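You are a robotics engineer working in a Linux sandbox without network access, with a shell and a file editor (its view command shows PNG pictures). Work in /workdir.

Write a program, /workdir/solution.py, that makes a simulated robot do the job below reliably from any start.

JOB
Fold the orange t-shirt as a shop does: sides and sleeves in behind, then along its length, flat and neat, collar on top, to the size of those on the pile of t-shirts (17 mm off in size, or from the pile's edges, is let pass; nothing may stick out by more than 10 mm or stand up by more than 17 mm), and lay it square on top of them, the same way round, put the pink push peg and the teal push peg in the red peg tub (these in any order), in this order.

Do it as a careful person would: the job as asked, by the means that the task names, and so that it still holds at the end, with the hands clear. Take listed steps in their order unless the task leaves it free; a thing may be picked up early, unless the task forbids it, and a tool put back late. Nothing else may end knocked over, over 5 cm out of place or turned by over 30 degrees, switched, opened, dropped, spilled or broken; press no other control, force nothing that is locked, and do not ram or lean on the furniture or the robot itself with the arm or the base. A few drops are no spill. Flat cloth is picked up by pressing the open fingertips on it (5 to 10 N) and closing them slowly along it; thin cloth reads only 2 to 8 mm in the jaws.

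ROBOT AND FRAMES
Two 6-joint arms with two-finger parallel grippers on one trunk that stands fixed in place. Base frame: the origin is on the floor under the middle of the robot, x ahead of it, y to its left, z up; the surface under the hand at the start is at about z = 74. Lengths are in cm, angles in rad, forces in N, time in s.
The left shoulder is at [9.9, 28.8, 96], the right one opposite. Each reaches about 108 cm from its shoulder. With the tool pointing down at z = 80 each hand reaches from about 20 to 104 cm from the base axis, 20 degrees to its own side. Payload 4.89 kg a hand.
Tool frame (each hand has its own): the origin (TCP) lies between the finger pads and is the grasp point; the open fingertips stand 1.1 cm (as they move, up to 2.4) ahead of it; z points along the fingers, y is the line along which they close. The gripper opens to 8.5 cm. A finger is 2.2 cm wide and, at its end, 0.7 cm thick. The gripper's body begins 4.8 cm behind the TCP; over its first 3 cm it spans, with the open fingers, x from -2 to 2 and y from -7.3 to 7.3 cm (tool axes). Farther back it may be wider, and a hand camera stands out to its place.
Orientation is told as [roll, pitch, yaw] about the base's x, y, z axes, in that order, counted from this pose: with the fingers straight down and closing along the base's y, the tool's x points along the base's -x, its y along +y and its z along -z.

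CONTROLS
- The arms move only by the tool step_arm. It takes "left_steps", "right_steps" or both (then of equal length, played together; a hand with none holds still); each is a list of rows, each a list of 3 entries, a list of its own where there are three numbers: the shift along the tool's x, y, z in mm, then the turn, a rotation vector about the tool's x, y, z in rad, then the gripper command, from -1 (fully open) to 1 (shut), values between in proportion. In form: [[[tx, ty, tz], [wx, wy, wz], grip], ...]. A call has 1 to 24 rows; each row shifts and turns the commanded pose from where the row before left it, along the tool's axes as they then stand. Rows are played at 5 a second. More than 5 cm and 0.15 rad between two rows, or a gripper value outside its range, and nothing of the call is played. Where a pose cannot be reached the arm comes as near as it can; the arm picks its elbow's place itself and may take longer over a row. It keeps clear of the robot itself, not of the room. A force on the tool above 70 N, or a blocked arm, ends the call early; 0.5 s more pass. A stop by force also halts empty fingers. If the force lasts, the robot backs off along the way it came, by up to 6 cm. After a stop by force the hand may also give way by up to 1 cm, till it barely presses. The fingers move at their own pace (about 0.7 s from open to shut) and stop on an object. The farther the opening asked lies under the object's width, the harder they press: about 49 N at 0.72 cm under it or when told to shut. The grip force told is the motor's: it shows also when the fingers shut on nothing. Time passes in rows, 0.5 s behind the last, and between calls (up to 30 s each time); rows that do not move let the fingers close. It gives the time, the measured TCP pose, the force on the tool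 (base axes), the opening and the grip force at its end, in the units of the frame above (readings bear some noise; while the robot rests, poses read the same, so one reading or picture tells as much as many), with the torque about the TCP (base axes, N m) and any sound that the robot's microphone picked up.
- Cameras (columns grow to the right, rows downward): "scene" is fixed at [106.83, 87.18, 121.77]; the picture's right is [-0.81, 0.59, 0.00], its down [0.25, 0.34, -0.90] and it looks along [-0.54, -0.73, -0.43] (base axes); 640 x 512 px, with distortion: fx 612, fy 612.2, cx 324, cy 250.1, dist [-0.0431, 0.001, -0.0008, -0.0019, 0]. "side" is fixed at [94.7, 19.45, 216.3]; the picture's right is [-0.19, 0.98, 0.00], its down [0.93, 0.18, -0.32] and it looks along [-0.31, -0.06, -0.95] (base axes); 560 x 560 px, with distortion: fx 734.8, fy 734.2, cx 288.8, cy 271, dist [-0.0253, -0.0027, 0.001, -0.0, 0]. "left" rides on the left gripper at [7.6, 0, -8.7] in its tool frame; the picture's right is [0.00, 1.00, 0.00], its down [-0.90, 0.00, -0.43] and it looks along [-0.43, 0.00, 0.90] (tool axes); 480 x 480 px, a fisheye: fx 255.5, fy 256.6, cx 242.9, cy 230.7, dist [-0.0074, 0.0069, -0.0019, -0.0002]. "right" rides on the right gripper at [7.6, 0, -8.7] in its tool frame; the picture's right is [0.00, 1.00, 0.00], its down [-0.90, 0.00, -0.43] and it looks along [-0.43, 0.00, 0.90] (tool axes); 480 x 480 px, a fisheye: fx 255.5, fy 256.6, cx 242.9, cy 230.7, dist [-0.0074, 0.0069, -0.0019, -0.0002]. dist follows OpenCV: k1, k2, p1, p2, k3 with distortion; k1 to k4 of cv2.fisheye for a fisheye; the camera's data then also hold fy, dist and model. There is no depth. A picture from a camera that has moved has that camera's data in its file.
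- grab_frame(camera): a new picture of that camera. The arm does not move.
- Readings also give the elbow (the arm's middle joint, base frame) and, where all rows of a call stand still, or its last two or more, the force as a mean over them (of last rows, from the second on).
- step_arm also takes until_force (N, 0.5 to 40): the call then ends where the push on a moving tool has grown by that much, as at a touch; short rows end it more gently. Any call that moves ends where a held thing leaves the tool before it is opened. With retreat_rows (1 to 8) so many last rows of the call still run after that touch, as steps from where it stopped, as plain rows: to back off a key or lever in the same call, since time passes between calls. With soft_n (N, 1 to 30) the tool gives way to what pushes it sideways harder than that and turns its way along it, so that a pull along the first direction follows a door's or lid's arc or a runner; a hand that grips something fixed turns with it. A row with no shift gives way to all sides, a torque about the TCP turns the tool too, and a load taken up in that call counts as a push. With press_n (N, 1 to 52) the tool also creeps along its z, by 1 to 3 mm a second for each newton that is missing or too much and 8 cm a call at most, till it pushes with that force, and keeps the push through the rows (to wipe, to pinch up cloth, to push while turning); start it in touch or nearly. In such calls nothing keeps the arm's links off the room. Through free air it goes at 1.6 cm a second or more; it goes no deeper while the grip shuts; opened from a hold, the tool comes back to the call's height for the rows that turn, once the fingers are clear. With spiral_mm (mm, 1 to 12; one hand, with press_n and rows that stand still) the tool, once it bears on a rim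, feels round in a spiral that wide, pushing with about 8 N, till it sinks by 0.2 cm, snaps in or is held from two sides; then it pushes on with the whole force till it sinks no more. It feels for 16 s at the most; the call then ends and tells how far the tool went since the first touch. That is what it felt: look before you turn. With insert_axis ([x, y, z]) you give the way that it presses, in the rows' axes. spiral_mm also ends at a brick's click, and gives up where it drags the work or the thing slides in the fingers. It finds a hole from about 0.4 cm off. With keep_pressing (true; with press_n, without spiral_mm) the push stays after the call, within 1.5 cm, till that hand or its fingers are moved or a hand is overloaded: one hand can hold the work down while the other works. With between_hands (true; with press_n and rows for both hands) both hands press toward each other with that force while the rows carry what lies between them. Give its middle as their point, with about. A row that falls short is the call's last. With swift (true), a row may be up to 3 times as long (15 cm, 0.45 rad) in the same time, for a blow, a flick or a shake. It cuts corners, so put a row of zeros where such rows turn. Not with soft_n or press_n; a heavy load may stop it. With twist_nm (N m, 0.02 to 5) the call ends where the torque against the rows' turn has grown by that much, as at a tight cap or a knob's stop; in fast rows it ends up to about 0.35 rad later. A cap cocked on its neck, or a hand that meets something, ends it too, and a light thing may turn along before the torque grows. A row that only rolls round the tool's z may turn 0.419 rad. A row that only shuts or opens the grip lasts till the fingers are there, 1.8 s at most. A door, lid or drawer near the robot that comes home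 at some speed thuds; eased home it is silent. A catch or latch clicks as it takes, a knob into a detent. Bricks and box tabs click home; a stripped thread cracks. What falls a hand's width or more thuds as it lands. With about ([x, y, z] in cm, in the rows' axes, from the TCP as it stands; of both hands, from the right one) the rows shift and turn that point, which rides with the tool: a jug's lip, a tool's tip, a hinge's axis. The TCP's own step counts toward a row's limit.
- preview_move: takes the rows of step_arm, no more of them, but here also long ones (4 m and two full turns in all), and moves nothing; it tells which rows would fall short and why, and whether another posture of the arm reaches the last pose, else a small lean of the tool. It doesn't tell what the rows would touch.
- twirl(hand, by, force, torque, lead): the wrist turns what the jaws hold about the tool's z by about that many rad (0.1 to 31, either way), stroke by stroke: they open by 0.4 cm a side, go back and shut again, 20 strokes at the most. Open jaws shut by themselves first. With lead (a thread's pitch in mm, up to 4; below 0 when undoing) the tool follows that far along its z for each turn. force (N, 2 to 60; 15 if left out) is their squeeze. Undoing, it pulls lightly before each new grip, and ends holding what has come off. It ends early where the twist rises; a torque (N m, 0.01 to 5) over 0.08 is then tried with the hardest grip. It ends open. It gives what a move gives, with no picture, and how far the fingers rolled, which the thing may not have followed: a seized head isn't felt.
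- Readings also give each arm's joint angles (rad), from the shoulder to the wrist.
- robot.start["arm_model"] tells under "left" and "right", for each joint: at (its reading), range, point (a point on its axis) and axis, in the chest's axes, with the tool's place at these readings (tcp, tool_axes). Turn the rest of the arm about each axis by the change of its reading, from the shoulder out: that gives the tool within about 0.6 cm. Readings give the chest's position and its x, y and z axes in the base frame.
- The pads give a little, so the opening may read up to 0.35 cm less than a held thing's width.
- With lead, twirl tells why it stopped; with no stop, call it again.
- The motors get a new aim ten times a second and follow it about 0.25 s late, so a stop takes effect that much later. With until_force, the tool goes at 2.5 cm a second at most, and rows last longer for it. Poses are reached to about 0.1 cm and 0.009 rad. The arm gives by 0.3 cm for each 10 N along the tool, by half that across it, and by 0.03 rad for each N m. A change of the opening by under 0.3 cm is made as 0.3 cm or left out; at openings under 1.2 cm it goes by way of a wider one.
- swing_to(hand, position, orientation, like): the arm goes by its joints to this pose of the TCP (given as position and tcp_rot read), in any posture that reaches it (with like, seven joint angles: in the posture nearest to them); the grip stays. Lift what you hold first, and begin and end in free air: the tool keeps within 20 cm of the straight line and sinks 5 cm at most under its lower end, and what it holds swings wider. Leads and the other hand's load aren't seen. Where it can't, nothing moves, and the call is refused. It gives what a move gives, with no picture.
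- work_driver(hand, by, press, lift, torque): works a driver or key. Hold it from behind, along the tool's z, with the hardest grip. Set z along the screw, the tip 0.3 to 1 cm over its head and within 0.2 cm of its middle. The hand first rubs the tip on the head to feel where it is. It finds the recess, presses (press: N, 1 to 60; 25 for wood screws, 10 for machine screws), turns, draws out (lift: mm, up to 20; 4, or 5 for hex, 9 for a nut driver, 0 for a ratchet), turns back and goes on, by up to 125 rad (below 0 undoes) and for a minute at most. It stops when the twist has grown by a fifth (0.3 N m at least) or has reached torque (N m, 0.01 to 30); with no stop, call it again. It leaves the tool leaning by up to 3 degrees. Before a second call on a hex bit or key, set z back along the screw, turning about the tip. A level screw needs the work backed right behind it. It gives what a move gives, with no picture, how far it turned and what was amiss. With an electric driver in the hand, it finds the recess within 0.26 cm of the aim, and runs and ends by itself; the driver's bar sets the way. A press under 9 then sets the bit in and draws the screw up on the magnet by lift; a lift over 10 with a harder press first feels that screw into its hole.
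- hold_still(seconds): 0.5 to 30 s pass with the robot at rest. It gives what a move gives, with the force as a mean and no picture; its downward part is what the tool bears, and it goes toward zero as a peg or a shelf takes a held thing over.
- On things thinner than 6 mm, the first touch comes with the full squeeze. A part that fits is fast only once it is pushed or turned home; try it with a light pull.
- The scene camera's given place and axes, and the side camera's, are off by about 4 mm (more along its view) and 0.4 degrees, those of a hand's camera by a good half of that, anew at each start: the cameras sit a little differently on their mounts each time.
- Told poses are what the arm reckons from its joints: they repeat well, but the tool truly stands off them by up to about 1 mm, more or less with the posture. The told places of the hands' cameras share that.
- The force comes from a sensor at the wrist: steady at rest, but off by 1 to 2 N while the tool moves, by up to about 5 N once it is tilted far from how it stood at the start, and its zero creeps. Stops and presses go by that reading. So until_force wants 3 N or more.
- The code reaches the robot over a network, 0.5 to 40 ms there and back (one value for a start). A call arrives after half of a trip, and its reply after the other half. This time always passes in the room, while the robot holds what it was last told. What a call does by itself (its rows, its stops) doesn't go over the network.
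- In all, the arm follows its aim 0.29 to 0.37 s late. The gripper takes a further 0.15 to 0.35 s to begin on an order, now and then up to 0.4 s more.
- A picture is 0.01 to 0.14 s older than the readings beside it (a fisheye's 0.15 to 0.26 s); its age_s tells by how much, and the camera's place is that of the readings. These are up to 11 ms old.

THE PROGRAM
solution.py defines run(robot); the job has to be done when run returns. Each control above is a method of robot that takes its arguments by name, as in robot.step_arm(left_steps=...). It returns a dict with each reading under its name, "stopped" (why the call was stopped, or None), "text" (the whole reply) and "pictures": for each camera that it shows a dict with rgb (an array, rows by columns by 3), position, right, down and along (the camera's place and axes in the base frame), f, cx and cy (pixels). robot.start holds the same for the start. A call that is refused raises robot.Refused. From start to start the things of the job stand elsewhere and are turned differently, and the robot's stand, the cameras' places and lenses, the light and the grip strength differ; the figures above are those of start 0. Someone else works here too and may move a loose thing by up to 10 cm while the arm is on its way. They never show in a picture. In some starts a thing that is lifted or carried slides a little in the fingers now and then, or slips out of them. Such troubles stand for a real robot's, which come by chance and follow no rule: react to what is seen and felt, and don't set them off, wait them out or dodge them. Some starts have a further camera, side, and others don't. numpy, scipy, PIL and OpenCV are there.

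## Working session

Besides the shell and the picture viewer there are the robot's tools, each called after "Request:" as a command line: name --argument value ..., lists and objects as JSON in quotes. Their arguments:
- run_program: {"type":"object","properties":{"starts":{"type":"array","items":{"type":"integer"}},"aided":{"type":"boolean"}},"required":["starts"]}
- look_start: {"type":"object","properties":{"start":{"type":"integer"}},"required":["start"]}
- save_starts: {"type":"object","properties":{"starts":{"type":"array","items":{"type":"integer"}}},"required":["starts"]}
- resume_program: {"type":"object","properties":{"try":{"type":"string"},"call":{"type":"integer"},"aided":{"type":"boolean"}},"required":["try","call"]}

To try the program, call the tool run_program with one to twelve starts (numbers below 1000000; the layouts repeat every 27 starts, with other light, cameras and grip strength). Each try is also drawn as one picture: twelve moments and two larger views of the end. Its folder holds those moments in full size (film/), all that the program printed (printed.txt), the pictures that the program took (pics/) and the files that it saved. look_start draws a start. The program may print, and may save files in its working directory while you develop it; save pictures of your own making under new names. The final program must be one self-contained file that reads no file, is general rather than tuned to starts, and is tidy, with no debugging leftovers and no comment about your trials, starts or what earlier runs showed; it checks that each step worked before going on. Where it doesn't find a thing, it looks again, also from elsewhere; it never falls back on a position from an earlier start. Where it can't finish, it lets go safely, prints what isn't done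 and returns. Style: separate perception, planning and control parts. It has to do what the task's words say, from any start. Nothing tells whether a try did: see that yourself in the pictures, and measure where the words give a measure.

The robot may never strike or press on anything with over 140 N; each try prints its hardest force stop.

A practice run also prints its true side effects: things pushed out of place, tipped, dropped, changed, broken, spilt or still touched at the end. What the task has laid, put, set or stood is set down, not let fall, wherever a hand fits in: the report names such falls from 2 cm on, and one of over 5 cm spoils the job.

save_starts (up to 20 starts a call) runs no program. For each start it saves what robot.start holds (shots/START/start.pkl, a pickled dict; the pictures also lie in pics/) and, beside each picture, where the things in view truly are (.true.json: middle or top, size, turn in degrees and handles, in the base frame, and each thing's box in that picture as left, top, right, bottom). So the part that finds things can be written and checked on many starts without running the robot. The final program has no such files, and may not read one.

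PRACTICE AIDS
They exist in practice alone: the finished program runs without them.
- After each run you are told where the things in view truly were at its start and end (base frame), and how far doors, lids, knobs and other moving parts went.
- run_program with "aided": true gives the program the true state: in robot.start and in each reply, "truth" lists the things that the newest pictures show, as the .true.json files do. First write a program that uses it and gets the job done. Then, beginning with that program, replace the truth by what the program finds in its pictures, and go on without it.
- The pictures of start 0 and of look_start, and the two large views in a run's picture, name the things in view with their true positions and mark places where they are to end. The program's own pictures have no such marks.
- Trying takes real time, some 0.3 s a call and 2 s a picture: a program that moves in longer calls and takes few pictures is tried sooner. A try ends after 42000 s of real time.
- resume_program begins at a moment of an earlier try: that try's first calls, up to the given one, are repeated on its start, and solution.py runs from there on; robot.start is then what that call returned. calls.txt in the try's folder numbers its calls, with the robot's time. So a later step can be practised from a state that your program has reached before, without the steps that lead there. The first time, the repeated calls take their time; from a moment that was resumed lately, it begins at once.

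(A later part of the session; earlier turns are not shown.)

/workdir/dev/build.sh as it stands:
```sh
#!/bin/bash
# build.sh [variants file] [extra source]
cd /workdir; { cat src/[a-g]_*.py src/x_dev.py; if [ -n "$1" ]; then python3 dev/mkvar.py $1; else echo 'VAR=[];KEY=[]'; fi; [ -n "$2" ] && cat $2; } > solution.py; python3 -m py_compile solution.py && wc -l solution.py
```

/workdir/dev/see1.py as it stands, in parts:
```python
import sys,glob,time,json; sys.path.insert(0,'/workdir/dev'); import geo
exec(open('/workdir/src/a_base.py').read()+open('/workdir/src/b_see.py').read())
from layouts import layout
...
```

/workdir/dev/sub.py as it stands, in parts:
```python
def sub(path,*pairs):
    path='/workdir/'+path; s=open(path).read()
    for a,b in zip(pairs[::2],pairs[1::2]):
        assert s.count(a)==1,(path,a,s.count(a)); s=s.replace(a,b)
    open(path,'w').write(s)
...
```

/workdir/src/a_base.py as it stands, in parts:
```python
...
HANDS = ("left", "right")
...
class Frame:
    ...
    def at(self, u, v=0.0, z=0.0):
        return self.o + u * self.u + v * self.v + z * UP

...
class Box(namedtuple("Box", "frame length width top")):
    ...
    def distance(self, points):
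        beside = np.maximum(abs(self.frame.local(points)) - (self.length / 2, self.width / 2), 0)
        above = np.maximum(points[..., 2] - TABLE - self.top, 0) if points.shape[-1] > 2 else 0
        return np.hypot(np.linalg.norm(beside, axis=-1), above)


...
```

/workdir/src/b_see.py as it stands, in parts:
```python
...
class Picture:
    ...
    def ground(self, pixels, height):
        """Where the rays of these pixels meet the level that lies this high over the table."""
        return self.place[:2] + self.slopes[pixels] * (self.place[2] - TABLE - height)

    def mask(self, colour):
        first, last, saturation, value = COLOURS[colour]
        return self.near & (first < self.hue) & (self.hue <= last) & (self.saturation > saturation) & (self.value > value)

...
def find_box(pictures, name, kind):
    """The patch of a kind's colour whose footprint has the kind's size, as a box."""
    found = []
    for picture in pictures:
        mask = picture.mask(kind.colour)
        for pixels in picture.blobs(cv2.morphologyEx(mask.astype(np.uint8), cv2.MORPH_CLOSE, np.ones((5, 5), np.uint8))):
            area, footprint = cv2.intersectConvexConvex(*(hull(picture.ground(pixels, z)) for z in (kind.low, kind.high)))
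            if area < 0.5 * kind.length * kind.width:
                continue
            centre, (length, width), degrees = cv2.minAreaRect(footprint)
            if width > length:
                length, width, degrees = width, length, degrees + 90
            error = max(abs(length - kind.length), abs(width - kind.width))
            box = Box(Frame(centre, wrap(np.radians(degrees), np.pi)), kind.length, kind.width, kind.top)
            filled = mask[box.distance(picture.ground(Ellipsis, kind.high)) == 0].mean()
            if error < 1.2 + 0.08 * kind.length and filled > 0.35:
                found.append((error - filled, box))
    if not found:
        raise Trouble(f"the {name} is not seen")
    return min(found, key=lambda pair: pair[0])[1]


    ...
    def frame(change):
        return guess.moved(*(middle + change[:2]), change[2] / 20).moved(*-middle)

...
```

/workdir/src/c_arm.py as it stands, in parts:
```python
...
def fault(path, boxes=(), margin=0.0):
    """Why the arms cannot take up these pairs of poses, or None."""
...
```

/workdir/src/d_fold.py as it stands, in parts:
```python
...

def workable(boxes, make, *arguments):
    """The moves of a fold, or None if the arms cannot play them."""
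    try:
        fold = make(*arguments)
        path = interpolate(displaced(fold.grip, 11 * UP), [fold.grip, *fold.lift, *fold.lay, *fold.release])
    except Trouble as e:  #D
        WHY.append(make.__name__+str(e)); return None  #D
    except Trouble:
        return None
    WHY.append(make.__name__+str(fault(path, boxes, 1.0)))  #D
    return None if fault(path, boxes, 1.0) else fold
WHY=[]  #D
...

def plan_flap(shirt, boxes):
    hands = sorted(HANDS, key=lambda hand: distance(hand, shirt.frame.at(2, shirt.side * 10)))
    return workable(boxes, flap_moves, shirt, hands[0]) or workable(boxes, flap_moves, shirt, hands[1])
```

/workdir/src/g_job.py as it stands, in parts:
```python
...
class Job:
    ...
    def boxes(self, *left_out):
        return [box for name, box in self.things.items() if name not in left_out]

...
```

```bash
cd /workdir; cat src/e_plan.py src/f_arms.py src/x_dev.py dev/mkvar.py
```

```text
# ================================================================ planning: pile and pegs

SPARE_REACH = 2.5    # what the left hand can do beyond its easy reach
PEG_SQUEEZE = 1.45   # opening asked for on a peg
PEG_ROOM = 2.5       # between a peg and the shirt

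Push = namedtuple("Push", "hand keys after swept")


def out_of_reach(pile):
    """By how much the pile is too far for the left hand to help lay the shirt on it with ease."""
    return max(distance("left", pile.frame.at(8.5, 8.2)) - 98.5, distance("left", pile.frame.at(-13.5, 8.2)) - 97.0, 0.0)


def slid(pile, side, length, slip, bend):
    """The pile after a push on one side (0 to 3; 0 is the near one) along an arc that slants and bends to the left."""
    frame = pile.frame
    way = length * heading(frame.yaw + side * np.pi / 2 + slip + bend * length / 2)
    return pile._replace(frame=Frame(frame.o + way, frame.yaw + bend * length))


def push_moves(pile, side, length, slip, bend, boxes):
    """Two open fingertips, leant so as to touch only the lowest shirt, push the pile along an arc."""
    piles = [slid(pile, side, share * length, slip, bend) for share in (0, 0.33, 0.67, 1)]
    frames = [box.frame.moved(0, 0, side * np.pi / 2) for box in piles]
    track = [frames[0].moved(-2.6), *frames, frames[-1].moved(-2.5)]
    half = (pile.width if side % 2 else pile.length) / 2
    for lean, roll, hand in product((0.45, 0.25, 0.1, 0.0), (0.0, 0.13), HANDS[::-1]):
        back, z = half + 1.1 * np.cos(lean) - 1.3 * np.sin(lean), 0.4 + 1.1 * np.sin(lean) - 1.3 * np.cos(lean) + 4.6 * roll
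        roll *= np.sign(frames[0].v @ outward(hand, pile.frame.o))
        offset = np.clip(-half * slip - 80 * bend, -1.5, 1.5) - 10 * roll
        plane = bearing(frames[0].at(-back) - shoulder(hand))
        over_pile = wrap(frames[0].yaw + np.pi - plane)
        yaw = plane + (over_pile if abs(over_pile) < 2.3 else wrap(frames[0].yaw - plane)) - frames[0].yaw
        low = [Pose(frame.at(-back, offset, z), frame.yaw + yaw, lean * frame.u + roll * frame.v, WIDE) for frame in track]
        if any(posture(hand, pose).stretch > STRETCH for pose in low):
            continue
        keys = [{hand: pose} for pose in (reachable(hand, low[0].shifted(12 * UP)), *low, reachable(hand, low[-1].shifted(12 * UP)))]
        if not fault(interpolate({OTHER[hand]: resting(OTHER[hand]), **keys[0]}, keys[1:]), boxes, 1.0):
            trail = [frame.at(-back - 2, offset + v)[:2] for frame in track for v in (6, -6)]
            return Push(hand, keys, piles[-1], hull(np.vstack([*(box.outline() for box in piles), trail])))
    return None


def plan_push(pile, miss, edge, boxes):
    """The push that does most to bring miss(pile) to zero, or None if none helps."""
    options, before = [], miss(pile)
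    for side, slip, bend in product(range(4), (-0.28, -0.14, 0, 0.14, 0.28), (-0.012, 0, 0.012)):
        for length in np.arange(1.5, 33):
            after = slid(pile, side, length, slip, bend)
            if miss(after) > before or edge.local(after.outline())[:, 0].min() < 1 or room(after.outline(), boxes) < 1.2:
                break
            options.append((miss(after) + length * (0.15 + 0.1 * abs(slip) + 5 * abs(bend)), side, length, slip, bend))
    for cost, *arc in sorted(options)[:200]:
        push = cost < before and push_moves(pile, *arc, boxes)
        if push:
            return push
    return None


def plan_fetch(pile, edge, boxes):
    """Up to three pushes that bring the pile into both hands' reach, or None."""
    pushes = []
    while out_of_reach(pile) > SPARE_REACH:
        push = len(pushes) < 3 and plan_push(pile, out_of_reach, edge, boxes)
        if not push:
            return None
        pushes.append(push)
        pile = push.after
    return pushes


def peg_grip(hand, peg, boxes, width=4.4):
    """A pose that has the peg between its open fingers, or None."""
    plane = bearing(peg.frame.o - shoulder(hand))
    yaw = plane + wrap(peg.frame.yaw - plane, np.pi)
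    for along, turn, opening, lean in product((0, 2.2, -2.2), (0, -np.sign(yaw - plane) * np.pi), (width, 3.2), (0, 0.2, -0.2)):
        pose = Pose(peg.frame.at(along, 0, 0.35 + abs(lean)), yaw + turn, lean * peg.frame.v, opening)
        try:
            keys = [{hand: reachable(hand, pose.shifted(z * UP))} for z in (12, 0)]
        except Trouble:
            return None
        path = interpolate({OTHER[hand]: resting(OTHER[hand]), **keys[0]}, keys[1:], 2)
        if abs(pose.yaw - keys[1][hand].yaw) < 0.01 and np.linalg.norm(keys[1][hand].tilt) < 0.3 and not fault(path, boxes, 0.8):
            return keys[1][hand]
    return None


def holding_at(hand, grip, peg, goal):
    """The pose that holds the peg at the goal as the grip holds it where it lies."""
    plane = bearing(goal.frame.o - shoulder(hand))
    turn = plane + wrap(grip.yaw + goal.frame.yaw - peg.frame.yaw - plane, np.pi) - grip.yaw
    spin = turned(UP, turn)
    return Pose(goal.frame.o + spin @ (grip.tip - peg.frame.o), grip.yaw + turn, spin @ grip.tilt, PEG_SQUEEZE)


def free_spot(peg, hand, tub, edge, boxes, keep_out):
    """A clear place where this hand can lay a peg, if possible one from which it can be taken to the tub."""
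    taker = nearer_hand(tub.frame.o)
    spots = [peg._replace(frame=edge.moved(u, v)) for u in np.arange(8, 50, 3) for v in np.arange(-66, 67, 3)]
    spots = [spot for spot in spots if 40 < distance(hand, spot.frame.o) < 88]
    detour = 20 if len(keep_out) > 1 else 200
    spots.sort(key=lambda spot: np.linalg.norm(spot.frame.o - peg.frame.o) + detour * (distance(taker, spot.frame.o) > 86))
    for spot in spots:
        if (room(spot.outline(), boxes) > 6.5 and all(room(area, [spot]) > 4.5 for area in keep_out)
                and peg_grip(hand, spot, boxes)):
            return spot
    raise Trouble("there is no free place to lay a peg")


def tub_place(peg, tub, others):
    """Where a peg goes in the tub: lengthwise beside the middle, as far as may be from those in it."""
    places = [peg._replace(frame=tub.frame.moved(0, 0, turn).moved(0, v)) for turn in (0, np.pi / 2) for v in (1.9, -1.9)]
    return max(places, key=lambda place: min(room(place.outline(), others), 1.0))


# ================================================================ planning: the whole

def effort(hand, point):
    """Grows with the lean that a hand needs to get to a point."""
    return max(0.0, distance(hand, point) + 0.009 * (point[2] - TABLE) ** 2 - 90) ** 2


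def packet_box(frame):
    """The room that the packet takes, from the frame of the turned shirt."""
    return Box(frame.moved(33), 25, 20, 4)


def flip_options(shirt, edge, things):
    """Places to lay the shirt on its face, collar toward the robot, and which hand takes which end; easiest first."""
    options = []
    for collar_hand, side, y in product(HANDS, (1, -1), shirt.o[1] + np.arange(-21, 22, 1.5)):
        hem_hand, target = OTHER[collar_hand], edge.moved(ON_TABLE, y, np.pi)
        outline = target.world(half_folded(side))
        cost = (effort(collar_hand, shirt.at(SHOULDER_GRIP, side * FOLD)) + 0.05 * (y - 5) ** 2
                + effort(hem_hand, target.at(HEM_GRIP, -side * (FOLD + 2)))
                + 0.5 * effort(hem_hand, target.at(HEM_GRIP, side * 17, 25))
                + 1.5 * (effort("left", target.at(2.3, -7)) + effort("right", target.at(2.3, 7))))
        free = room(outline, [things["tub"], things["pile"]])
        cost += 8 * max(0, 5 - free) ** 2 + sum(25 for name in PEGS if room(outline, [things[name]]) < PEG_ROOM)
        if free > 1.5:
            options.append((cost, Flip(collar_hand, side, target)))
    return [flip for _, flip in sorted(options, key=lambda option: option[0])]


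def plan_flip(shirt, edge, things):
    """The easiest way to turn the shirt over after which all the other steps can be done too."""
    boxes, fetches = [things["tub"], things["pile"]], {}
    for flip in flip_options(shirt, edge, things):
        target, side = flip.target, flip.side
        inner, outer = HALF_SHIRT[2:4] * (1, side)
        lying = HalfFolded(target, side, 15.7, target.moved(*(inner + outer) / 2, bearing(side * (outer - inner))))
        if not (workable(boxes, flip_moves, shirt, flip) and plan_flap(lying, boxes)
                and workable(boxes, halving_moves, Strip(target, np.poly1d([0.0, 0.0]), np.poly1d([2 * FOLD])))):
            continue
        if target.o[1] not in fetches:
            fetches[target.o[1]] = plan_fetch(things["pile"], edge, [things["tub"], packet_box(target)])
        if fetches[target.o[1]] is not None:
            return flip
        WHY.append('fetch')  #D
    raise Trouble("there is no room within reach to turn the shirt over")


# ================================================================ control: the arms

CLOTH = 0.04         # the least that shut jaws read with cloth between them


def grip_command(width):
    return float(np.clip(1 - 2 * width / WIDE, -1, 1))


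def row(before, after):
    """The step_arm row that leads from one pose to the next."""
    old, new = before.axes(), after.axes()
    shift = after.tip - before.tip - TIP * (new - old)[:, 2]
    return [(10 * old.T @ shift).tolist(), Rotation.from_matrix(old.T @ new).as_rotvec().tolist(), grip_command(after.width)]


class Arms:
    """Moves the hands through poses and reads them back."""

    def __init__(self, robot):
        self.robot = robot
        self.reading = robot.start
        self.aim = {hand: resting(hand) for hand in HANDS}
        self.loads = {}          # hand -> the opening under which its load is gone

    def pose(self, hand):
        axes = Rotation.from_euler("xyz", self.reading[hand + "_tcp_rot"]).as_matrix() @ np.diag([-1.0, 1, -1])
        return Pose.from_axes(self.reading[hand + "_position"] + TIP * axes[:, 2], axes, self.aim[hand].width, self.aim[hand].yaw)

    def poses(self):
        return {hand: self.pose(hand) for hand in HANDS}

    def opening(self, hand):
        return self.reading[hand + "_grip_width"]

    def empty_hands(self):
        return [hand for hand, least in self.loads.items() if self.opening(hand) < least]

    def pictures(self, hands=HANDS):
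        return [Picture(grab(self, hand)) for hand in hands]  #D
        return [Picture(self.robot.grab_frame(camera=hand)["pictures"][hand]) for hand in hands]

    def call(self, rows, **options):
        try:
            self.reading = self.robot.step_arm(**{hand + "_steps": steps for hand, steps in rows.items()}, **options)
        except self.robot.Refused as refusal:
            raise Trouble(f"a move was refused ({refusal})") from None
        say(self)  #D
        return self.reading["stopped"]

    def miss(self, poses):
        """How far the hands are from these poses; a turn counts with the way of a point 8 cm off."""
        return max(np.linalg.norm(pose.tip - poses[hand].tip) + 8 * np.linalg.norm(pose.axes() - poses[hand].axes(), 2)
                   for hand, pose in self.poses().items())

    def move(self, keys, step=4.6, **options):
        """Plays poses (hand -> Pose) one after another. Returns whether an until_force touch ended it."""
        hands = [hand for hand in HANDS if any(hand in key for key in keys)]
        path, stalls = interpolate(self.poses(), keys, step), 0
        problem = fault(path[2:], margin=-1.0)
        if problem:
            raise Trouble(problem)
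        while len(path) > 1:
            part = path[:25]
            stopped = self.call({hand: [row(a[hand], b[hand]) for a, b in zip(part, part[1:])] for hand in hands}, **options)
            self.aim = part[-1]
            if self.empty_hands():
                self.loads = {}
                raise Lost("something slipped out of a hand")
            if stopped and "until_force" in options:
                return True
            done = len(part) - 1
            if stopped or self.miss(part[-1]) > 1.5:
                log('SHORT', '%.1f' % self.miss(part[-1]), len(part) - 1, [l for l in self.reading['text'].splitlines() if not l.startswith(('left_','right_','chest'))])  #D
                done, stalls = min(range(done), key=lambda index: self.miss(part[index])), stalls + 1
                self.aim = part[done]
                if stalls > 2 or "force" in (stopped or "") or self.miss(part[done]) > 6:
                    raise Trouble(f"the arms did not get through a move ({stopped or 'they fell short'})")
            path = interpolate(self.poses(), path[done + 1:], 1.5 * step)
        return False

    def travel(self, goal):
        """Takes empty hands to poses in free air: together if they can, else one after the other."""
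        now = self.poses()
        up = {hand: reachable(hand, pose.shifted((TABLE + 13 - pose.tip[2]) * UP)) for hand, pose in now.items() if pose.tip[2] < TABLE + 10.5}
        single = [{hand: pose} for hand, pose in goal.items()]
        aside = [{hand: resting(hand)._replace(yaw=0.5 * (now[hand].yaw + goal.get(hand, now[hand]).yaw) * keep)} for keep in (1, 0) for hand in HANDS]
        for first, then in product([[], *([key] for key in aside), aside[2:], aside[:1:-1]], ([goal], single, single[::-1])):
            keys = [key for key in (up, *first, *then) if key]
            if not fault(interpolate(now, keys)[2:], margin=0.5):
                return self.move(keys + keys[-1:]) if keys else False
        raise Trouble("there is no free way for the arms")

    def pinch(self, hands, slide, force=7.0):
        """Presses the open fingertips on cloth and closes them slowly along it, while the hands move by slide."""
        start = self.aim[hands[0]].width
        self.call({hand: [[[0, 0, 0], [0, 0, 0], grip_command(start)]] * 4 for hand in hands}, press_n=force)
        widths = [*np.arange(start, 1.3, -0.31), 0.0, 0.0, 0.0]
        rows = {}
        for hand in hands:
            shift = 10 * self.pose(hand).axes().T @ slide / start
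            rows[hand] = [[(shift * (before - width) + (0.6 * (-1) ** index, 0, 0)).tolist(), [0, 0, 0], grip_command(width)]
                          for index, (before, width) in enumerate(zip(widths, widths[1:]))]
            self.aim = {**self.aim, hand: self.aim[hand].opened(0.0)}
        self.call(rows, press_n=force)

    def lift(self, keys, step):
        """Carries cloth through poses with both hands. If it escapes, goes back to where it began and returns False."""
        keys = [self.poses(), *keys]
        self.loads = dict.fromkeys(HANDS, CLOTH)
        try:
            self.move(keys[1:2], step)
            self.move(keys[2:], step)
        except Lost:
            self.move(keys[min(range(len(keys)), key=lambda index: self.miss(keys[index]))::-1], step)
            return False
        self.loads = {}
        return True

    def let_go(self, hands=HANDS):
        """Opens the jaws where they are and lifts the hands off."""
        self.loads = {}
        self.move([{hand: self.pose(hand).shifted(0.1 * UP).opened(max(self.aim[hand].width, 3.0)) for hand in hands}] * 3)
        self.travel({})

    def set_down(self):
        """Lowers whatever the hands hold until it touches, and lets go of it."""
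        self.loads = {}
        shut = {hand: pose for hand, pose in self.poses().items() if pose.width < 2}
        if shut:
            sink = min(pose.tip[2] for pose in shut.values()) - TABLE - 0.3
            self.move([{hand: pose.shifted(-sink * UP) for hand, pose in shut.items()}], 2.0, until_force=5)
        self.let_go()

import json,time,collections
T0=time.time(); FAKE=False; PAR=collections.defaultdict(dict); ALL=('left','right','scene','side'); SEEN={}; COUNT=collections.Counter()
np.set_printoptions(precision=2,suppress=True)
def log(*a):
    with open('log.txt','a') as f: print(*a,file=f)
def say(s):
    l=s.reading
    log('t=%.1f'%l['clock'],l['stopped'] or '',*['| %s %s %s F%s w%.2f g%.0f'%(h[0],l[h+'_position'],l[h+'_tcp_rot'],l[h+'_force'],l[h+'_grip_width'],l[h+'_finger_force']) for h in('left','right')])
def note(r):
    tr=r.get('truth') or []
    for t in (tr['things'] if isinstance(tr,dict) else tr):
        if 'centre' in t: SEEN[t['name']]=t
    return tr
LAST={}
def grab(arms,c):
    r=arms.robot.grab_frame(camera=c); LAST[c]=(r['pictures'][c],note(r)); return r['pictures'][c]
def keep(job,tag,c):
    p,tr=LAST[c]; F=job.aim_frame
    if not FAKE: cv2.imwrite(f'x_{tag}_{c}.png',p['rgb'][...,::-1]); json.dump({**{k:(x.tolist() if hasattr(x,'tolist') else x) for k,x in p.items() if k!='rgb'},'truth':tr,'frame':[*F.o,F.yaw]},open(f'x_{tag}_{c}.json','w'))
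def state(job,tag):
    F=job.aim_frame; t=SEEN.get('orange t-shirt'); L=lambda q:[*np.round(F.local(q),1).tolist(),round(float(q[2]-F.o[2]),1)]
    if t and not FAKE: log('#',tag,'T%d'%(time.time()-T0),'own',[L(q) for q in t['own_corners']],'cor',[L(q) for q in t['corners']],'neck',L(t['neck']),'mid',L(t['centre']),'top %.1f'%(t['top_z']-F.o[2]),t['lies_open'])
def show(job,tag,*cams):
    if FAKE: return
    for c in cams:
        if c in job.arms.robot.start['pictures']: grab(job.arms,c); keep(job,tag,c)
    state(job,tag)
NAMES={'pile':'folded blue t-shirt','tub':'red peg tub','pink peg':'pink push peg','teal peg':'teal push peg'}
def truth_of(name):
    t=SEEN.get(NAMES[name]); return t and (t['centre'],t['yaw']+90*(name=='pile'))
def planned(job,shirt,flip):
    job.aim_frame=flip.target; log('plan',flip.collar_hand,flip.side,flip.target.o,'edge',job.edge.o[0].round(2),round(job.edge.yaw,3),'shirt',shirt.o,round(shirt.yaw,3))
def measured(job,tag,m,edge=None):
    F=job.aim_frame; log('measured',tag,F.local(m.frame.o),'%.1f'%np.degrees(wrap(m.frame.yaw-F.yaw)),*(('hem %.1f'%m.hem,'cuff',m.frame.local(m.cuff.o),'%.0f'%np.degrees(wrap(m.cuff.yaw-m.frame.yaw))) if tag=='A4' else ('w',m.width([0,10,20,40]),'skew %.2f'%m.end(7))),edge and ('edge',edge.at(0,m.frame.o[1])[0].round(2),round(edge.yaw,3)))
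    for c in HANDS: keep(job,tag,c)
    show(job,tag,'scene','side')
def inspect(job,pile):
    job.aim_frame=F=Frame(pile.frame.o,pile.frame.yaw,80.2); job.arms.travel({'left':resting('left')})
    job.look({'right':F.o},32); show(job,'T4','right','scene','side'); log('pile',truth_of('pile'),F.o,np.degrees(F.yaw))
    if PAR['X'].get('sides',1):
        for tag,p in (('T5',Pose(F.at(0,14,8),F.yaw-np.pi/2,-.55*F.v,WIDE)),('T6',Pose(F.at(-15,0,8),F.yaw,.55*F.u,WIDE))):
            job.arms.travel({'right':reachable('right',p)}); show(job,tag,'right')
def setup(job):
    r=job.arms.robot; note(r.start); job.aim_frame=Frame((0,0),0); key=tuple(r.start['left_position'][:2])
    if key in KEY: PAR.update(VAR[KEY.index(key)][1])
    log(dict(PAR))
def dev_steps(job,steps):
    return DEV(job,steps) if 'DEV' in globals() else steps
import pickle,sys
VAR=eval(open(sys.argv[1]).read())
print('VAR=',VAR); print('KEY=',[tuple(pickle.load(open(f'/workdir/shots/{v[0]}/start.pkl','rb'))['left_position'][:2]) for v in VAR])
```

```bash
cd /workdir; cat src/g_job.py; cat dev/sub.py dev/tv.py dev/mo.py
```

```text
# ================================================================ control: the job

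# Pairs of places for the left and the right camera from which the table is searched.
LOOKOUTS = [((60, 32), (62, -38)), ((76, 14), (76, -20)), ((50, 52), (50, -56)), ((78, 46), (78, -52)), ((44, 16), (44, -16))]


class Job:
    """The steps of the job, each checked before the next one."""

    def __init__(self, robot):
        self.arms = Arms(robot)
        self.edge = None
        self.things = {}
        self.cloth = []          # outlines of the table's parts that the shirt takes or will take
        self.home = None         # where the pile stood before it was pushed
        self.kinds = dict(KINDS)
        self.doubted = {}        # where things were last missed

    def boxes(self, *left_out):
        return [box for name, box in self.things.items() if name not in left_out]

    # ------------------------------------------------------------ looking

    def look(self, points, height=26.0):
        """Pictures from above these points (hand -> place)."""
        poses = {hand: vantage(hand, point, height) for hand, point in points.items()}
        self.arms.travel(fitted(poses) if len(poses) == 2 else poses)
        pictures = self.arms.pictures(points)
        for name, last in self.things.items():
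            with suppress(Trouble):
                box = self.find(pictures, name)
                if displacement(box, last) > 3:
                    self.things[name] = box
                    log('noticed', name, box.frame.o)  #D
        return pictures

    def find(self, pictures, name):
        box = find_box(pictures, name, self.kinds[name])
        if name in self.things and box.width > 0.75 * box.length:
            last = self.things[name].frame.yaw
            return box._replace(frame=Frame(box.frame.o, last + wrap(box.frame.yaw - last, np.pi / 2)))
        return box

    def search(self, finder):
        """What a finder makes of pictures of the table, taken from more and more places until it succeeds."""
        pictures = []
        for points in LOOKOUTS:
            pictures += self.look(dict(zip(HANDS, points)), 32)
            try:
                return finder(pictures)
            except Trouble as trouble:
                problem = trouble
                log('search', trouble)  #D
        raise problem

    def survey(self):
        """Finds the table's edge, all loose things and the shirt."""
        def finder(pictures):
            self.edge = table_edge(pictures)
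            self.things = {name: find_box(pictures, name, kind) for name, kind in KINDS.items()}
            return find_shirt(cloth_outline(pictures, self.edge, 0.3))
        return self.search(finder)

    def locate(self, name):
        """Looks closely at a thing where it was last seen, and for it if it is no longer there."""
        for _ in range(3):
            place = self.things[name].frame.o
            try:
                box = self.find(self.look({nearer_hand(place): place}, 22 + 1.5 * self.kinds[name].top), name)
            except Trouble:
                box = self.search(partial(self.find, name=name))
            self.things[name] = box
            log('located', name, box.frame.o[:2].round(2), round(np.degrees(box.frame.yaw), 1), truth_of(name))  #D
            if np.linalg.norm(box.frame.o - place) < 5:
                break
        return box

    def has_moved(self, name, hand):
        """Whether this hand's camera misses a thing where it was found, unless it has been found there twice."""
        box, doubted = self.things[name], self.doubted.get(name)
        if shows(self.arms.pictures([hand])[0], self.edge, self.kinds[name], box) or (doubted and displacement(box, doubted) < 1.5):
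            return False
        log('moved', name)  #D
        self.doubted[name] = box
        return True

    def measure_shirt(self, guess, height, measure):
        """Measures the shirt's outline with both cameras; if that fails, also from other places."""
        ends = sorted((guess.at(12), guess.at(33)), key=lambda point: point[0])
        far = min(HANDS, key=lambda hand: self.arms.pose(OTHER[hand]).tip[0])
        for back, apart, above in ((6, 9, 26), (2, 15, 32)):
            points = {hand: end + (-back, SIDE[hand] * apart, 0) for hand, end in zip((OTHER[far], far), ends)}
            try:
                return measure(cloth_outline(self.look(points, above), self.edge, height))
            except Trouble as trouble:
                problem = trouble
                log('measure', trouble)  #D
        raise problem

    # ------------------------------------------------------------ the shirt

    def take_cloth(self, fold):
        """Pinches the cloth with both hands; a hand that gets none tries again farther in."""
        arms, hands = self.arms, HANDS
        arms.move([fold.grip])
        for attempt in (1, 2, 3):
            arms.pinch(hands, fold.slide * fold.inward, 5.5 + 1.5 * attempt)
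            hands = [hand for hand in hands if arms.opening(hand) < CLOTH]
            if not hands:
                return
            again = {hand: fold.grip[hand].shifted(0.6 * attempt * fold.inward) for hand in hands}
            arms.move([{hand: arms.pose(hand).shifted(2 * UP) for hand in hands},
                       {hand: pose.shifted(2 * UP) for hand, pose in again.items()}, again])
        raise Trouble("the cloth could not be pinched")

    def fold_over(self, fold, step, tag):
        """Plays a fold from above its grip; returns False if the cloth escaped and was laid back."""
        self.take_cloth(fold)
        show(self, tag + '1', 'left', 'right')  #D
        if not self.arms.lift(fold.lift, 1.5 * step):
            self.arms.let_go()
            return False
        show(self, tag + '2', *ALL)  #D
        self.arms.move(fold.lay, step)
        show(self, tag + '3', *ALL)  #D
        self.arms.move(fold.release, 3.0)
        return True

    def turn_over(self):
        """Lays the shirt on its face with one side folded in; returns how it was laid."""
        shirt = self.survey()
        for _ in range(4):
            shirt = self.measure_shirt(shirt, 0.3, find_shirt)
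            outline = shirt.world(SHIRT)
            flip = plan_flip(shirt, self.edge, self.things)
            planned(self, shirt, flip)  #D
            self.cloth = [hull(outline), hull(flip.target.world(half_folded(flip.side)))]
            self.clear(self.cloth[1], PEG_ROOM)
            fold = flip_moves(shirt, flip)
            self.arms.travel(displaced(fold.grip, 11 * UP))
            if not follows(cloth_outline(self.arms.pictures(), self.edge, 0.3), outline):
                shirt = self.survey()
            elif self.fold_over(fold, 2.4, 'A'):
                self.cloth = self.cloth[1:]
                return flip
        raise Trouble("the shirt could not be turned over")

    def turn_in(self, flip):
        """Folds the second side in; returns the shirt's frame."""
        for _ in range(3):
            shirt = self.measure_shirt(flip.target, 0.4, lambda points: measure_half_folded(points, flip.target, flip.side))
            measured(self, 'A4', shirt)  #D
            fold = plan_flap(shirt, self.boxes())
            if not fold:
                raise Trouble("the shirt's open side cannot be reached")
            self.arms.travel(displaced(fold.grip, 11 * UP))
            if self.fold_over(fold, 2.0, 'B'):
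                return shirt.frame
        raise Trouble("the second side could not be folded in")

    def halve(self, guess):
        """Lays the hem on the collar; returns the frame of the fold."""
        for _ in range(3):
            strip = self.measure_shirt(guess, 0.5, lambda points: measure_strip(points, guess, 36))
            measured(self, 'B4', strip)  #D
            fold = halving_moves(strip)
            self.arms.travel(displaced(fold.grip, 11 * UP))
            if self.fold_over(fold, 2.2, 'C'):
                return strip.frame.moved(21)
        raise Trouble("the shirt could not be folded along its length")

    def measure_packet(self, guess):
        for hand, height in product(sorted(HANDS, key=lambda hand: distance(hand, guess.o)), (24, 32)):
            pictures = self.look({hand: guess.at(12)}, height)
            try:
                return measure_strip(cloth_outline(pictures, self.edge, 1.2), guess, 16), table_edge(pictures)
            except Trouble as trouble:
                problem = trouble
                log('measure', trouble)  #D
        raise problem

    def lay_on_pile(self, guess):
        """Takes the folded shirt at the table's edge and lays it on the pile."""
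        arms = self.arms
        for attempt in range(3):
            pile = self.locate("pile")
            packet, edge = self.measure_packet(guess)
            measured(self, 'C4', packet, edge)  #D
            moves = transfer_moves(packet, edge, pile, 0.5 * attempt)
            arms.travel(displaced(moves.approach[0], 11 * UP))
            arms.move(moves.approach, 3.0)
            show(self, 'T0', *ALL)  #D
            arms.move(moves.close, 1.0)
            show(self, 'T1', *ALL)  #D
            if min(map(arms.opening, HANDS)) < CLOTH or not arms.lift(moves.lift, 3.2):
                arms.move([*moves.close[2::-1], *moves.approach[::-1]], 1.5)
                continue
            self.aim_frame = pile.frame  #D
            show(self, 'T2', *ALL)  #D
            arms.move(moves.lay, 2.2)
            show(self, 'T3', *ALL)  #D
            arms.move(moves.release, 3.0)
            self.cloth, self.kinds["pile"] = [], TOPPED_PILE
            return pile
        raise Trouble("the folded shirt could not be taken up")

    # ------------------------------------------------------------ the pile

    def slide_pile(self, miss, enough, fixed):
        """Pushes the pile until miss(pile) is small enough; returns whether it is."""
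        for _ in range(6):
            pile = self.locate("pile")
            if miss(pile) <= enough:
                return True
            push = plan_push(pile, miss, self.edge, [self.things["tub"], *fixed])
            if not push:
                break
            self.clear(push.swept, 1.5, push.after._replace(length=pile.length + 16, width=pile.width + 16).outline())
            self.arms.travel(push.keys[0])
            if not self.has_moved("pile", push.hand):
                self.home = self.home or pile
                self.arms.move(push.keys[1:2], 3.0)
                self.arms.move(push.keys[2:], 1.8)
                self.things["pile"] = push.after
        return False

    def fetch_pile(self, packet):
        if not self.slide_pile(out_of_reach, SPARE_REACH, [packet]):
            raise Trouble("the pile cannot be brought into reach")
        self.clear(self.things["pile"].outline(), 2.0)

    def return_pile(self):
        if self.home and not self.slide_pile(lambda pile: displacement(pile, self.home), 3.0, []):
            print("Not done: the pile is not back in its place.")
        self.home = None

    # ------------------------------------------------------------ the pegs

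    def take_peg(self, name, hand):
        """Grips a peg across its middle; returns the grip."""
        arms = self.arms
        arms.travel({OTHER[hand]: resting(OTHER[hand])})
        for _ in range(5):
            grip = peg_grip(hand, self.things[name], self.boxes(name))
            if not grip:
                return None
            arms.travel({hand: reachable(hand, grip.shifted(11 * UP))})
            if not (self.has_moved(name, hand) or arms.move([{hand: grip.shifted(3 * UP)}, {hand: grip}], until_force=8)):
                arms.move([{hand: grip.opened(PEG_SQUEEZE)}] * 4)
                if arms.opening(hand) > PEG_SQUEEZE + 0.15:
                    arms.loads[hand] = PEG_SQUEEZE + 0.15
                    return grip
                arms.let_go([hand])
            self.locate(name)
        raise Trouble(f"the {name} could not be gripped")

    def carry(self, name, hand, pose):
        """Takes a held peg to above a pose, no higher than it must."""
        now = self.arms.pose(hand)
        way = hull([point[:2] + 5 * heading(yaw)[:2] for point in (now.tip, pose.tip) for yaw in np.arange(8) * np.pi / 4])
        level = TABLE + 2.6 + max((box.top for box in self.boxes(name) if room(way, [box]) < 4), default=0.0)
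        self.arms.move([{hand: reachable(hand, end.shifted((level - end.tip[2]) * UP))} for end in (now, pose)], 3.0)

    def move_peg(self, name, hand, goal, in_tub=False):
        """Sets a peg down at the goal, or back where it was if the tub is no longer there."""
        arms = self.arms
        grip, peg = self.take_peg(name, hand), self.things[name]
        if not grip:
            return
        down = holding_at(hand, grip, peg, goal)
        try:
            self.carry(name, hand, down)
            if (in_tub and self.has_moved("tub", hand)) or not self.lower(hand, down):
                goal, down = peg, grip.opened(PEG_SQUEEZE)
                self.carry(name, hand, down)
                self.lower(hand, down)
            self.things[name] = goal
        except Lost:
            self.things[name] = peg._replace(frame=Frame(arms.pose(hand).tip, peg.frame.yaw))
        arms.let_go([hand])

    def lower(self, hand, pose):
        """Lowers a held peg until it touches; returns whether that was about as low as the pose."""
        self.arms.move([{hand: reachable(hand, pose.shifted(-0.8 * UP))}], 1.5, until_force=4)
        return self.arms.pose(hand).tip[2] < pose.tip[2] + 2.8

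    def shift_peg(self, name, keep_out):
        """Lays a peg in a free place, from where it can be taken to the tub if there is such a place."""
        peg = self.locate(name)
        hand = nearer_hand(peg.frame.o)
        self.move_peg(name, hand, free_spot(peg, hand, self.things["tub"], self.edge, self.boxes(name), keep_out))
        self.locate(name)

    def clear(self, area, margin, *keep_out):
        """Takes the pegs out of an area, to places outside some others too."""
        for name in PEGS:
            for attempt in range(4):
                if room(area, [self.things[name]]) >= margin:
                    break
                if attempt == 3:
                    raise Trouble(f"the {name} is in the way")
                self.shift_peg(name, [area, *keep_out, *self.cloth])

    def put_in_tub(self, name):
        for _ in range(7):
            tub = self.locate("tub")
            hand = nearer_hand(tub.frame.o)
            if shows(self.arms.pictures([hand])[0], self.edge, KINDS[name], tub):
                return
            peg = self.locate(name)
            if peg_grip(hand, peg, self.boxes(name)):
                self.move_peg(name, hand, tub_place(peg, tub, self.boxes(name, "tub")), in_tub=True)
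            else:
                self.shift_peg(name, [])
        raise Trouble(f"the {name} does not get into the tub")

    # ------------------------------------------------------------ the whole

    def do_shirt(self):
        crease = self.halve(self.turn_in(self.turn_over()))
        self.fetch_pile(packet_box(crease.moved(-21)))
        pile = self.lay_on_pile(crease)
        inspect(self, pile)  #D
        self.return_pile()

    def withdraw(self):
        self.arms.travel({hand: resting(hand) for hand in HANDS})


def attempt(step):
    """Runs a step; returns what went wrong, or None."""
    try:
        step()
    except Trouble as trouble:
        log('TROUBLE', trouble); import traceback; log(traceback.format_exc())  #D
        return str(trouble)
    return None


def run(robot):
    job = Job(robot)
    setup(job)  #D
    steps = [("folding the shirt onto the pile", job.do_shirt)]
    steps += [(f"putting the {name} in the tub", partial(job.put_in_tub, name)) for name in PEGS]
    steps = dev_steps(job, steps)  #D
    for index, (_, step) in enumerate(steps):
        problem = attempt(step)
        if problem:
            print(f"Stopped because {problem}. Not done: {'; '.join(title for title, _ in steps[index:])}.")
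            attempt(job.arms.set_down)
            attempt(job.return_pile)
            break
    problem = attempt(job.withdraw)
    if problem:
        print(f"The hands are not back at rest: {problem}.")
def sub(path,*pairs):
    path='/workdir/'+path; s=open(path).read()
    for a,b in zip(pairs[::2],pairs[1::2]):
        assert s.count(a)==1,(path,a,s.count(a)); s=s.replace(a,b)
    open(path,'w').write(s)
def between(path,a,b,new):
    path='/workdir/'+path; s=open(path).read(); i=s.index(a); j=s.index(b,i) if b else len(s); open(path,'w').write(s[:i]+new+s[j:])
import sys,glob,numpy as np,cv2,json
sys.path.insert(0,'/workdir/dev'); from geo import *
# tv.py run cols half u0 z TAG_cam[,TAG_cam..] [starts]  : top views in the frame saved with the picture
run=sys.argv[1]; cols=int(sys.argv[2]); half,u0,z=map(float,sys.argv[3:6]); S=1560//cols; res=half*2/S; ims=[]
dirs=[f'/workdir/runs/{run}_start{s}' for s in sys.argv[7:]] or sorted(glob.glob(f'/workdir/runs/{run}_*'),key=lambda d:int(d.split('start')[1]))
for d in dirs:
  for n in sys.argv[6].split(','):
    try: cam=load(f'{d}/x_{n}.png')
    except Exception: ims.append(np.zeros((S,S,3),'u1')); continue
    x,y,z0,yaw=cam['frame']; c=(x+u0*np.cos(yaw),y+u0*np.sin(yaw))
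    t=grid(topview(cam,c,yaw,half,z0+z,res),res); cv2.putText(t,d.split('start')[1]+' '+n,(3,14),0,.5,(0,0,255),1); ims.append(t[:S,:S])
while len(ims)%cols: ims.append(ims[0]*0)
cv2.imwrite('/workdir/view/a.jpg',np.vstack([np.hstack(ims[i:i+cols]) for i in range(0,len(ims),cols)])[...,::-1],[1,88])
import sys,cv2,numpy as np,glob
# mo.py run cols name[:crop],name.. starts
run=sys.argv[1]; cols=int(sys.argv[2]); S=1560//cols; ims=[]
for s in sys.argv[4:]:
  for a in sys.argv[3].split('+'):
    n,*c=a.split(':'); im=cv2.imread(f'/workdir/runs/{run}_start{s}/x_{n}.png')
    if im is None: im=np.zeros((480,480,3),'u1')
    if c: x0,y0,x1,y1=map(int,c[0].split(',')); im=im[y0:y1,x0:x1]
    k=S/max(im.shape[:2]); im=cv2.resize(im,None,fx=k,fy=k,interpolation=cv2.INTER_CUBIC if k>1 else cv2.INTER_AREA)
    cv2.putText(im,s+' '+n,(3,14),0,.5,(0,255,255),1); ims.append(im)
H=max(i.shape[0] for i in ims); W=max(i.shape[1] for i in ims)
ims=[cv2.copyMakeBorder(i,0,H-i.shape[0],0,W-i.shape[1],0) for i in ims]
while len(ims)%cols: ims.append(ims[0]*0)
cv2.imwrite('/workdir/view/a.jpg',np.vstack([np.hstack(ims[i:i+cols]) for i in range(0,len(ims),cols)]),[1,88])
```

```bash
cd /workdir; PYTHONPATH=dev python3 - <<'E'
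from sub import *
sub('src/b_see.py',"""            filled = mask[box.distance(picture.ground(Ellipsis, kind.high)) == 0].mean()
            if error < 1.2 + 0.08 * kind.length and filled > 0.35:
                found.append((error - filled, box))
""","""            if error < 1.2 + 0.08 * kind.length:
                filled = mask[box.distance(picture.ground(Ellipsis, kind.high)) < 0.01].mean()
                if filled > 0.35:
                    found.append((error - filled, box))
""")
s=open('dev/v10.txt').read().replace('pitch=1.0','pitch=0.92')
s=s.replace("(1,dict(B=dict(inset=-.5,jaws=2.0,end=2.5)","(1,dict(B=dict(inset=-.5,jaws=2.0)")
open('dev/v10.txt','w').write(s)
E
dev/build.sh dev/v10.txt; cat dev/fake3.py | head -120; time python3 dev/fake3.py 5 32 59 0 20 13 7 17 24 2 9 1 2>&1 | tail -30
```

```text
1356 solution.py
"""toy stand-in: kinematics, flat-shaded pictures, pushed pile, pegs; fake3.py [-m] [layouts]"""
import sys,pickle,os,numpy as np,importlib.util,time,cv2
sys.path.insert(0,'/workdir/dev'); from layouts import layout; from reach1 import pile_of,EDGE
from scipy.spatial.transform import Rotation as Rot
sp=importlib.util.spec_from_file_location('sol','/workdir/solution.py'); m=importlib.util.module_from_spec(sp); sp.loader.exec_module(m)
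m.FAKE=True; Frame,Box=m.Frame,m.Box; R0=np.diag([-1.,1,-1]); MOVE='-m' in sys.argv
COL={'pile':(50,90,200),'tub':(200,30,30),'pink peg':(230,130,190),'teal peg':(30,170,170),'shirt':(230,120,40)}
class Fake:
    class Refused(Exception): pass
    def __init__(s,i):
        s.start=pickle.load(open(f'/workdir/shots/{i}/start.pkl','rb')); L=layout(i%27); L.update(layout(i)); j=i%27; c,y,_=pile_of(j)
        if j==14: c=[79.7,-42]
        s.T={'pile':Box(Frame(c,np.radians(y)),22.9,18.9,6.2)}; s.edge=EDGE[j]; s.rng=np.random.default_rng(i)
        for n in ('tub','pink peg','teal peg'):
            t=L.get(m.NAMES[n]) or {14:dict(centre=(80,45),yaw=-90),16:dict(centre=(80,45),yaw=-120)}[j]; k=m.KINDS[n]; s.T[n]=Box(Frame(t['centre'],np.radians(t['yaw'])),k.length,k.width,k.top)
        c=np.array(L['orange t-shirt']['own_corners']); s.cloth=Frame((c[0]+c[1])/2,m.bearing(c[0]-c[1])-np.pi/2).world(m.SHIRT); s.stage=0; s.shut=False
        s.cur=dict(s.start); s.t=0; s.P={h:[np.array(s.cur[h+'_position']),Rot.from_euler('xyz',s.cur[h+'_tcp_rot']).as_matrix()@R0,8.5] for h in m.HANDS}
        s.held={}; s.anchor={}; s.home=dict(s.T); s.bad=set(); s.n=0; s.pics=0; s.shuffle=s.rng.integers(3,75) if MOVE else -1; s.slip=MOVE; s.tcloth=0
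        s.rays=m.pixel_rays({**s.start['pictures']['left'],'right':(1,0,0),'down':(0,1,0),'along':(0,0,1)})
    def pose(s,h):
        p,R,w=s.P[h]; return m.Pose.from_axes(p+2.4*R[:,2],R,w,0)
    def physics(s):
        Q={h:s.pose(h) for h in m.HANDS}; f=m.fault([Q],margin=-.3)
        if f: s.bad.add(f[:18]+'@%d'%s.stage)
        shut=all(q.width<.1 for q in Q.values())
        if s.shut and not shut:
            s.stage+=1; fl=s.flip; G=fl.target; R=lambda a,b:np.array([(a,9.3),(b,9.3),(b,-9.3),(a,-9.3)])
            s.cloth=[G.world(m.half_folded(fl.side)),G.world(R(0,43)),G.world(R(21.2,43)),None][min(s.stage,4)-1]
        s.shut=shut
        for h,q in Q.items():
            R=s.P[h][1]
            for n in m.PEGS:
                b=s.T[n]; l=b.frame.local(q.tip)
                if h not in s.held and q.width<1.9 and abs(l[0])<4 and abs(l[1])<1.2 and q.tip[2]<75.7 and not shut: s.held[h]=(n,R.T@(b.frame.o-q.tip),R.T@b.frame.u)
            if h in s.held:
                n,o,u=s.held[h]; o=q.tip+R@o; drop=s.slip and o[2]>76 and s.rng.random()<.05; s.T[n]=s.T[n]._replace(frame=Frame(o,m.bearing(R@u),o[2]))
                if q.width>2.1 or drop:
                    if o[2]>75.2: s.bad.add('slipped' if drop else 'fall %.1f'%(o[2]-74)); s.slip=False
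                    del s.held[h]; s.T[n]=s.T[n]._replace(frame=Frame(o,m.bearing(R@u)))
            for n,b in s.T.items():
                inside=n=='tub' and b.distance(q.tip[None,:2])[0]==0
                if n!='pile' and not inside and m.hand_room(q,[b])<-.2 and not(n in m.PEGS and b.distance(q.tip[None,:2])[0]<.3): s.bad.add('hit '+n+'@%d'%s.stage)
            for _ in range(8):
              for k in (1,-1):
                ahead=R[:,0]*np.sign(R[:2,0]@(s.T['pile'].frame.o-q.tip)[:2])
                p=q.tip-m.shortening(q.width)*R[:,2]+k*(q.width/2+.35)*R[:,1]+1.1*ahead; b=s.T['pile']; F=b.frame; l=F.local(p); pen=np.array([11.45,9.45])-abs(l)
                if p[2]>80 or pen.min()<-.05: s.anchor.pop((h,k),0); continue
                if p[2]>76.3: s.bad.add('pile high')
                a=pen.argmin()
                if (h,k) not in s.anchor: e=l.copy(); e[a]+=np.sign(l[a])*pen[a]; s.anchor[h,k]=e
                r=s.anchor[h,k]; rp=np.array([-r[1],r[0]])/9; f=np.linalg.solve(np.eye(2)+np.outer(rp,rp),l-r)
                if f[a]*r[a]>=0: s.anchor.pop((h,k)); continue
                f[1-a]=np.clip(f[1-a],-abs(f[a]),abs(f[a])); s.T['pile']=b._replace(frame=F.moved(*f,rp@f/9))
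        for n in m.PEGS:
            if m.room(s.T['pile'].outline(),[s.T[n]])==0 and s.T[n].frame.o[2]<80: s.bad.add('pile hits '+n)
    def step_arm(s,until_force=None,press_n=None,**kw):
        n=len(kw.get('left_steps') or kw['right_steps']); assert 0<n<=24; stopped=None; s.n+=1
        if s.n==s.shuffle:
            k=s.rng.choice(['tub','pink peg','teal peg','pile']); b=s.T[k]
            for _ in range(30):
                c=b._replace(frame=Frame(b.frame.o+s.rng.uniform(5,10)*m.heading(s.rng.uniform(0,7)),b.frame.yaw))
                if k not in [x[0] for x in s.held.values()] and m.room(c.outline(),[x for j,x in s.T.items() if j!=k])>2 and c.outline()[:,0].min()>s.edge+1 and (s.cloth is None or m.room(s.cloth,[c])>2): s.T[k]=s.home[k]=c; s.bad.add(f'(moved {k} @{s.stage})'); break
        for i in range(n):
            for h in m.HANDS:
                if h+'_steps' in kw: t,w,g=kw[h+'_steps'][i]; assert np.linalg.norm(t)<=50 and np.linalg.norm(w)<=.15 and abs(g)<=1,(t,w)
            sub=4 if min(s.P[h][0][2] for h in m.HANDS)<82 else 1; old={h:list(v) for h,v in s.P.items()}
            for j in range(1,sub+1):
                for h in m.HANDS:
                    if h+'_steps' in kw:
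                        t,w,g=kw[h+'_steps'][i]; p,R,_=old[h]; s.P[h]=[p+R@t/10*j/sub,R@Rot.from_rotvec(np.array(w)*j/sub).as_matrix(),(1-g)*4.25]
                s.physics()
                if until_force and any(s.T[x[0]].frame.o[2]<74+.3*(s.T['tub'].distance(s.T[x[0]].frame.o[None,:2])[0]==0) for x in s.held.values()): stopped='touch'; break
            if stopped: break
        s.t+=.5+.2*n; s.cur=dict(s.cur,clock=s.t,stopped=stopped,text='')
        for h,(p,R,w) in s.P.items():
            s.cur[h+'_position']=p.round(2).tolist(); s.cur[h+'_tcp_rot']=Rot.from_matrix(R@R0).as_euler('xyz').round(3).tolist(); s.cur[h+'_grip_width']=1.9 if h in s.held else .3 if s.shut else w
        return s.cur
    def grab_frame(s,camera):
        p,R,_=s.P[camera]; s.pics+=1; c=dict(s.start['pictures'][camera],position=p+R@(7.6,0,-8.7),right=R[:,1],down=R@(-.9036,0,-.4285),along=R@(-.4285,0,.9036))
        A=np.array([c['right'],c['down'],c['along']]); d=s.rays@A; sl=d[...,:2]/np.maximum(-d[...,2:],1e-3); g=lambda z:c['position'][:2]+sl*(c['position'][2]-74-z)
        im=np.zeros((480,480,3),'u1'); im[:]=(120,70,90); im[g(0)[...,0]>s.edge]=200
        def draw(P,z,col):
            q=(np.c_[m.along_outline(P,.7),np.full(len(m.along_outline(P,.7)),74+z)]-c['position'])@A.T; r=np.hypot(q[:,0],q[:,1]); th=np.arctan2(r,q[:,2]); th=th*np.polyval([*c['dist'][::-1],1],th**2)
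            cv2.fillPoly(im,[np.int32((q[:,:2]/r[:,None]*th[:,None]*(c['f'],c['fy'])+(c['cx'],c['cy']))*16)],col,shift=4)
        if s.cloth is not None: draw(s.cloth,[.3,.4,.5,1.2][s.stage],COL['shirt'])
        for n in ('pile','tub',*m.PEGS):
            b=s.T[n]
            for z in np.linspace(4.1*(n=='pile'),b.top,5): draw(b.outline(),z+b.frame.o[2]-74,COL[n])
        if s.cloth is None:
            for z in (6.3,7.2,8.2): draw(s.T['pile'].outline(),z,COL['shirt'])
        return {'pictures':{camera:dict(c,rgb=im)}}
os.makedirs('/tmp/fk',exist_ok=True); os.chdir('/tmp/fk'); open('log.txt','w')
for i in [int(a) for a in sys.argv[1:] if a[0]!='-'] or range(27):
    f=Fake(i); m.planned=lambda job,shirt,flip:setattr(f,'flip',flip); t0=time.time(); m.log('=====',i); m.PAR.clear(); m.run(f)
    print(i,'t%.0f calls %d pics %d'%(f.t,f.n,f.pics),'stage',f.stage,'pile %.1f'%m.displacement(f.T['pile'],f.home['pile']),'pegs',[np.round(f.T['tub'].frame.local(f.T[n].frame.o),1).tolist() for n in m.PEGS],sorted(f.bad),'%.0fs'%(time.time()-t0),flush=True)
5 t165 calls 70 pics 28 stage 4 pile 0.0 pegs [[-0.0, -1.9], [0.1, 1.9]] [] 6s
32 t165 calls 70 pics 28 stage 4 pile 0.0 pegs [[-0.0, -1.9], [0.0, 1.9]] [] 6s
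59 t169 calls 70 pics 28 stage 4 pile 0.0 pegs [[-0.0, -1.9], [0.0, 1.9]] [] 6s
0 t159 calls 71 pics 28 stage 4 pile 0.0 pegs [[0.0, -1.9], [0.0, 1.9]] [] 7s
20 t162 calls 71 pics 28 stage 4 pile 0.0 pegs [[-0.0, -1.9], [0.0, 1.9]] [] 6s
13 t227 calls 102 pics 42 stage 4 pile 0.5 pegs [[0.0, -1.9], [0.0, 1.9]] [] 9s
7 t185 calls 79 pics 33 stage 4 pile 0.7 pegs [[-0.0, -1.9], [-0.0, 1.9]] [] 6s
17 t223 calls 101 pics 42 stage 4 pile 1.7 pegs [[0.0, -1.9], [0.0, 1.9]] [] 7s
24 t208 calls 92 pics 39 stage 4 pile 1.0 pegs [[0.0, 1.9], [0.0, -1.9]] [] 8s
2 t224 calls 103 pics 43 stage 4 pile 1.1 pegs [[0.0, -1.9], [0.0, 1.9]] [] 8s
9 t203 calls 88 pics 36 stage 4 pile 0.7 pegs [[0.1, -1.9], [-0.0, 1.9]] [] 7s
Stopped because the shirt's open side cannot be reached. Not done: folding the shirt onto the pile; putting the pink peg in the tub; putting the teal peg in the tub.
1 t44 calls 17 pics 8 stage 1 pile 0.0 pegs [[2.8, -14.2], [78.4, 6.2]] [] 3s
real	1m21.203s
user	1m19.191s
sys	0m1.202s
```

```bash
cd /workdir; PYTHONPATH=dev python3 - <<'E'
from sub import *
sub('src/d_fold.py',"def workable(boxes, make, *arguments):","def workable(boxes, make, *arguments, margin=1.0):",
"str(fault(path, boxes, 1.0)))  #D","str(fault(path, boxes, margin)))  #D",
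"return None if fault(path, boxes, 1.0) else fold","return None if fault(path, boxes, margin) else fold",
"""def plan_flap(shirt, boxes):
    hands = sorted(HANDS, key=lambda hand: distance(hand, shirt.frame.at(2, shirt.side * 10)))
    return workable(boxes, flap_moves, shirt, hands[0]) or workable(boxes, flap_moves, shirt, hands[1])""",
"""def plan_flap(shirt, boxes, margin=1.0):
    hands = sorted(HANDS, key=lambda hand: distance(hand, shirt.frame.at(2, shirt.side * 10)))
    return next(filter(None, (workable(boxes, flap_moves, shirt, hand, margin=margin) for hand in hands)), None)""")
sub('src/g_job.py',"fold = plan_flap(shirt, self.boxes())","fold = plan_flap(shirt, self.boxes()) or plan_flap(shirt, self.boxes(), -0.7)")
E
dev/build.sh dev/v10.txt; python3 dev/fake3.py 1
```

```text
1356 solution.py
1 t217 calls 94 pics 41 stage 4 pile 0.6 pegs [[0.0, -1.9], [-0.0, 1.9]] [] 9s
```

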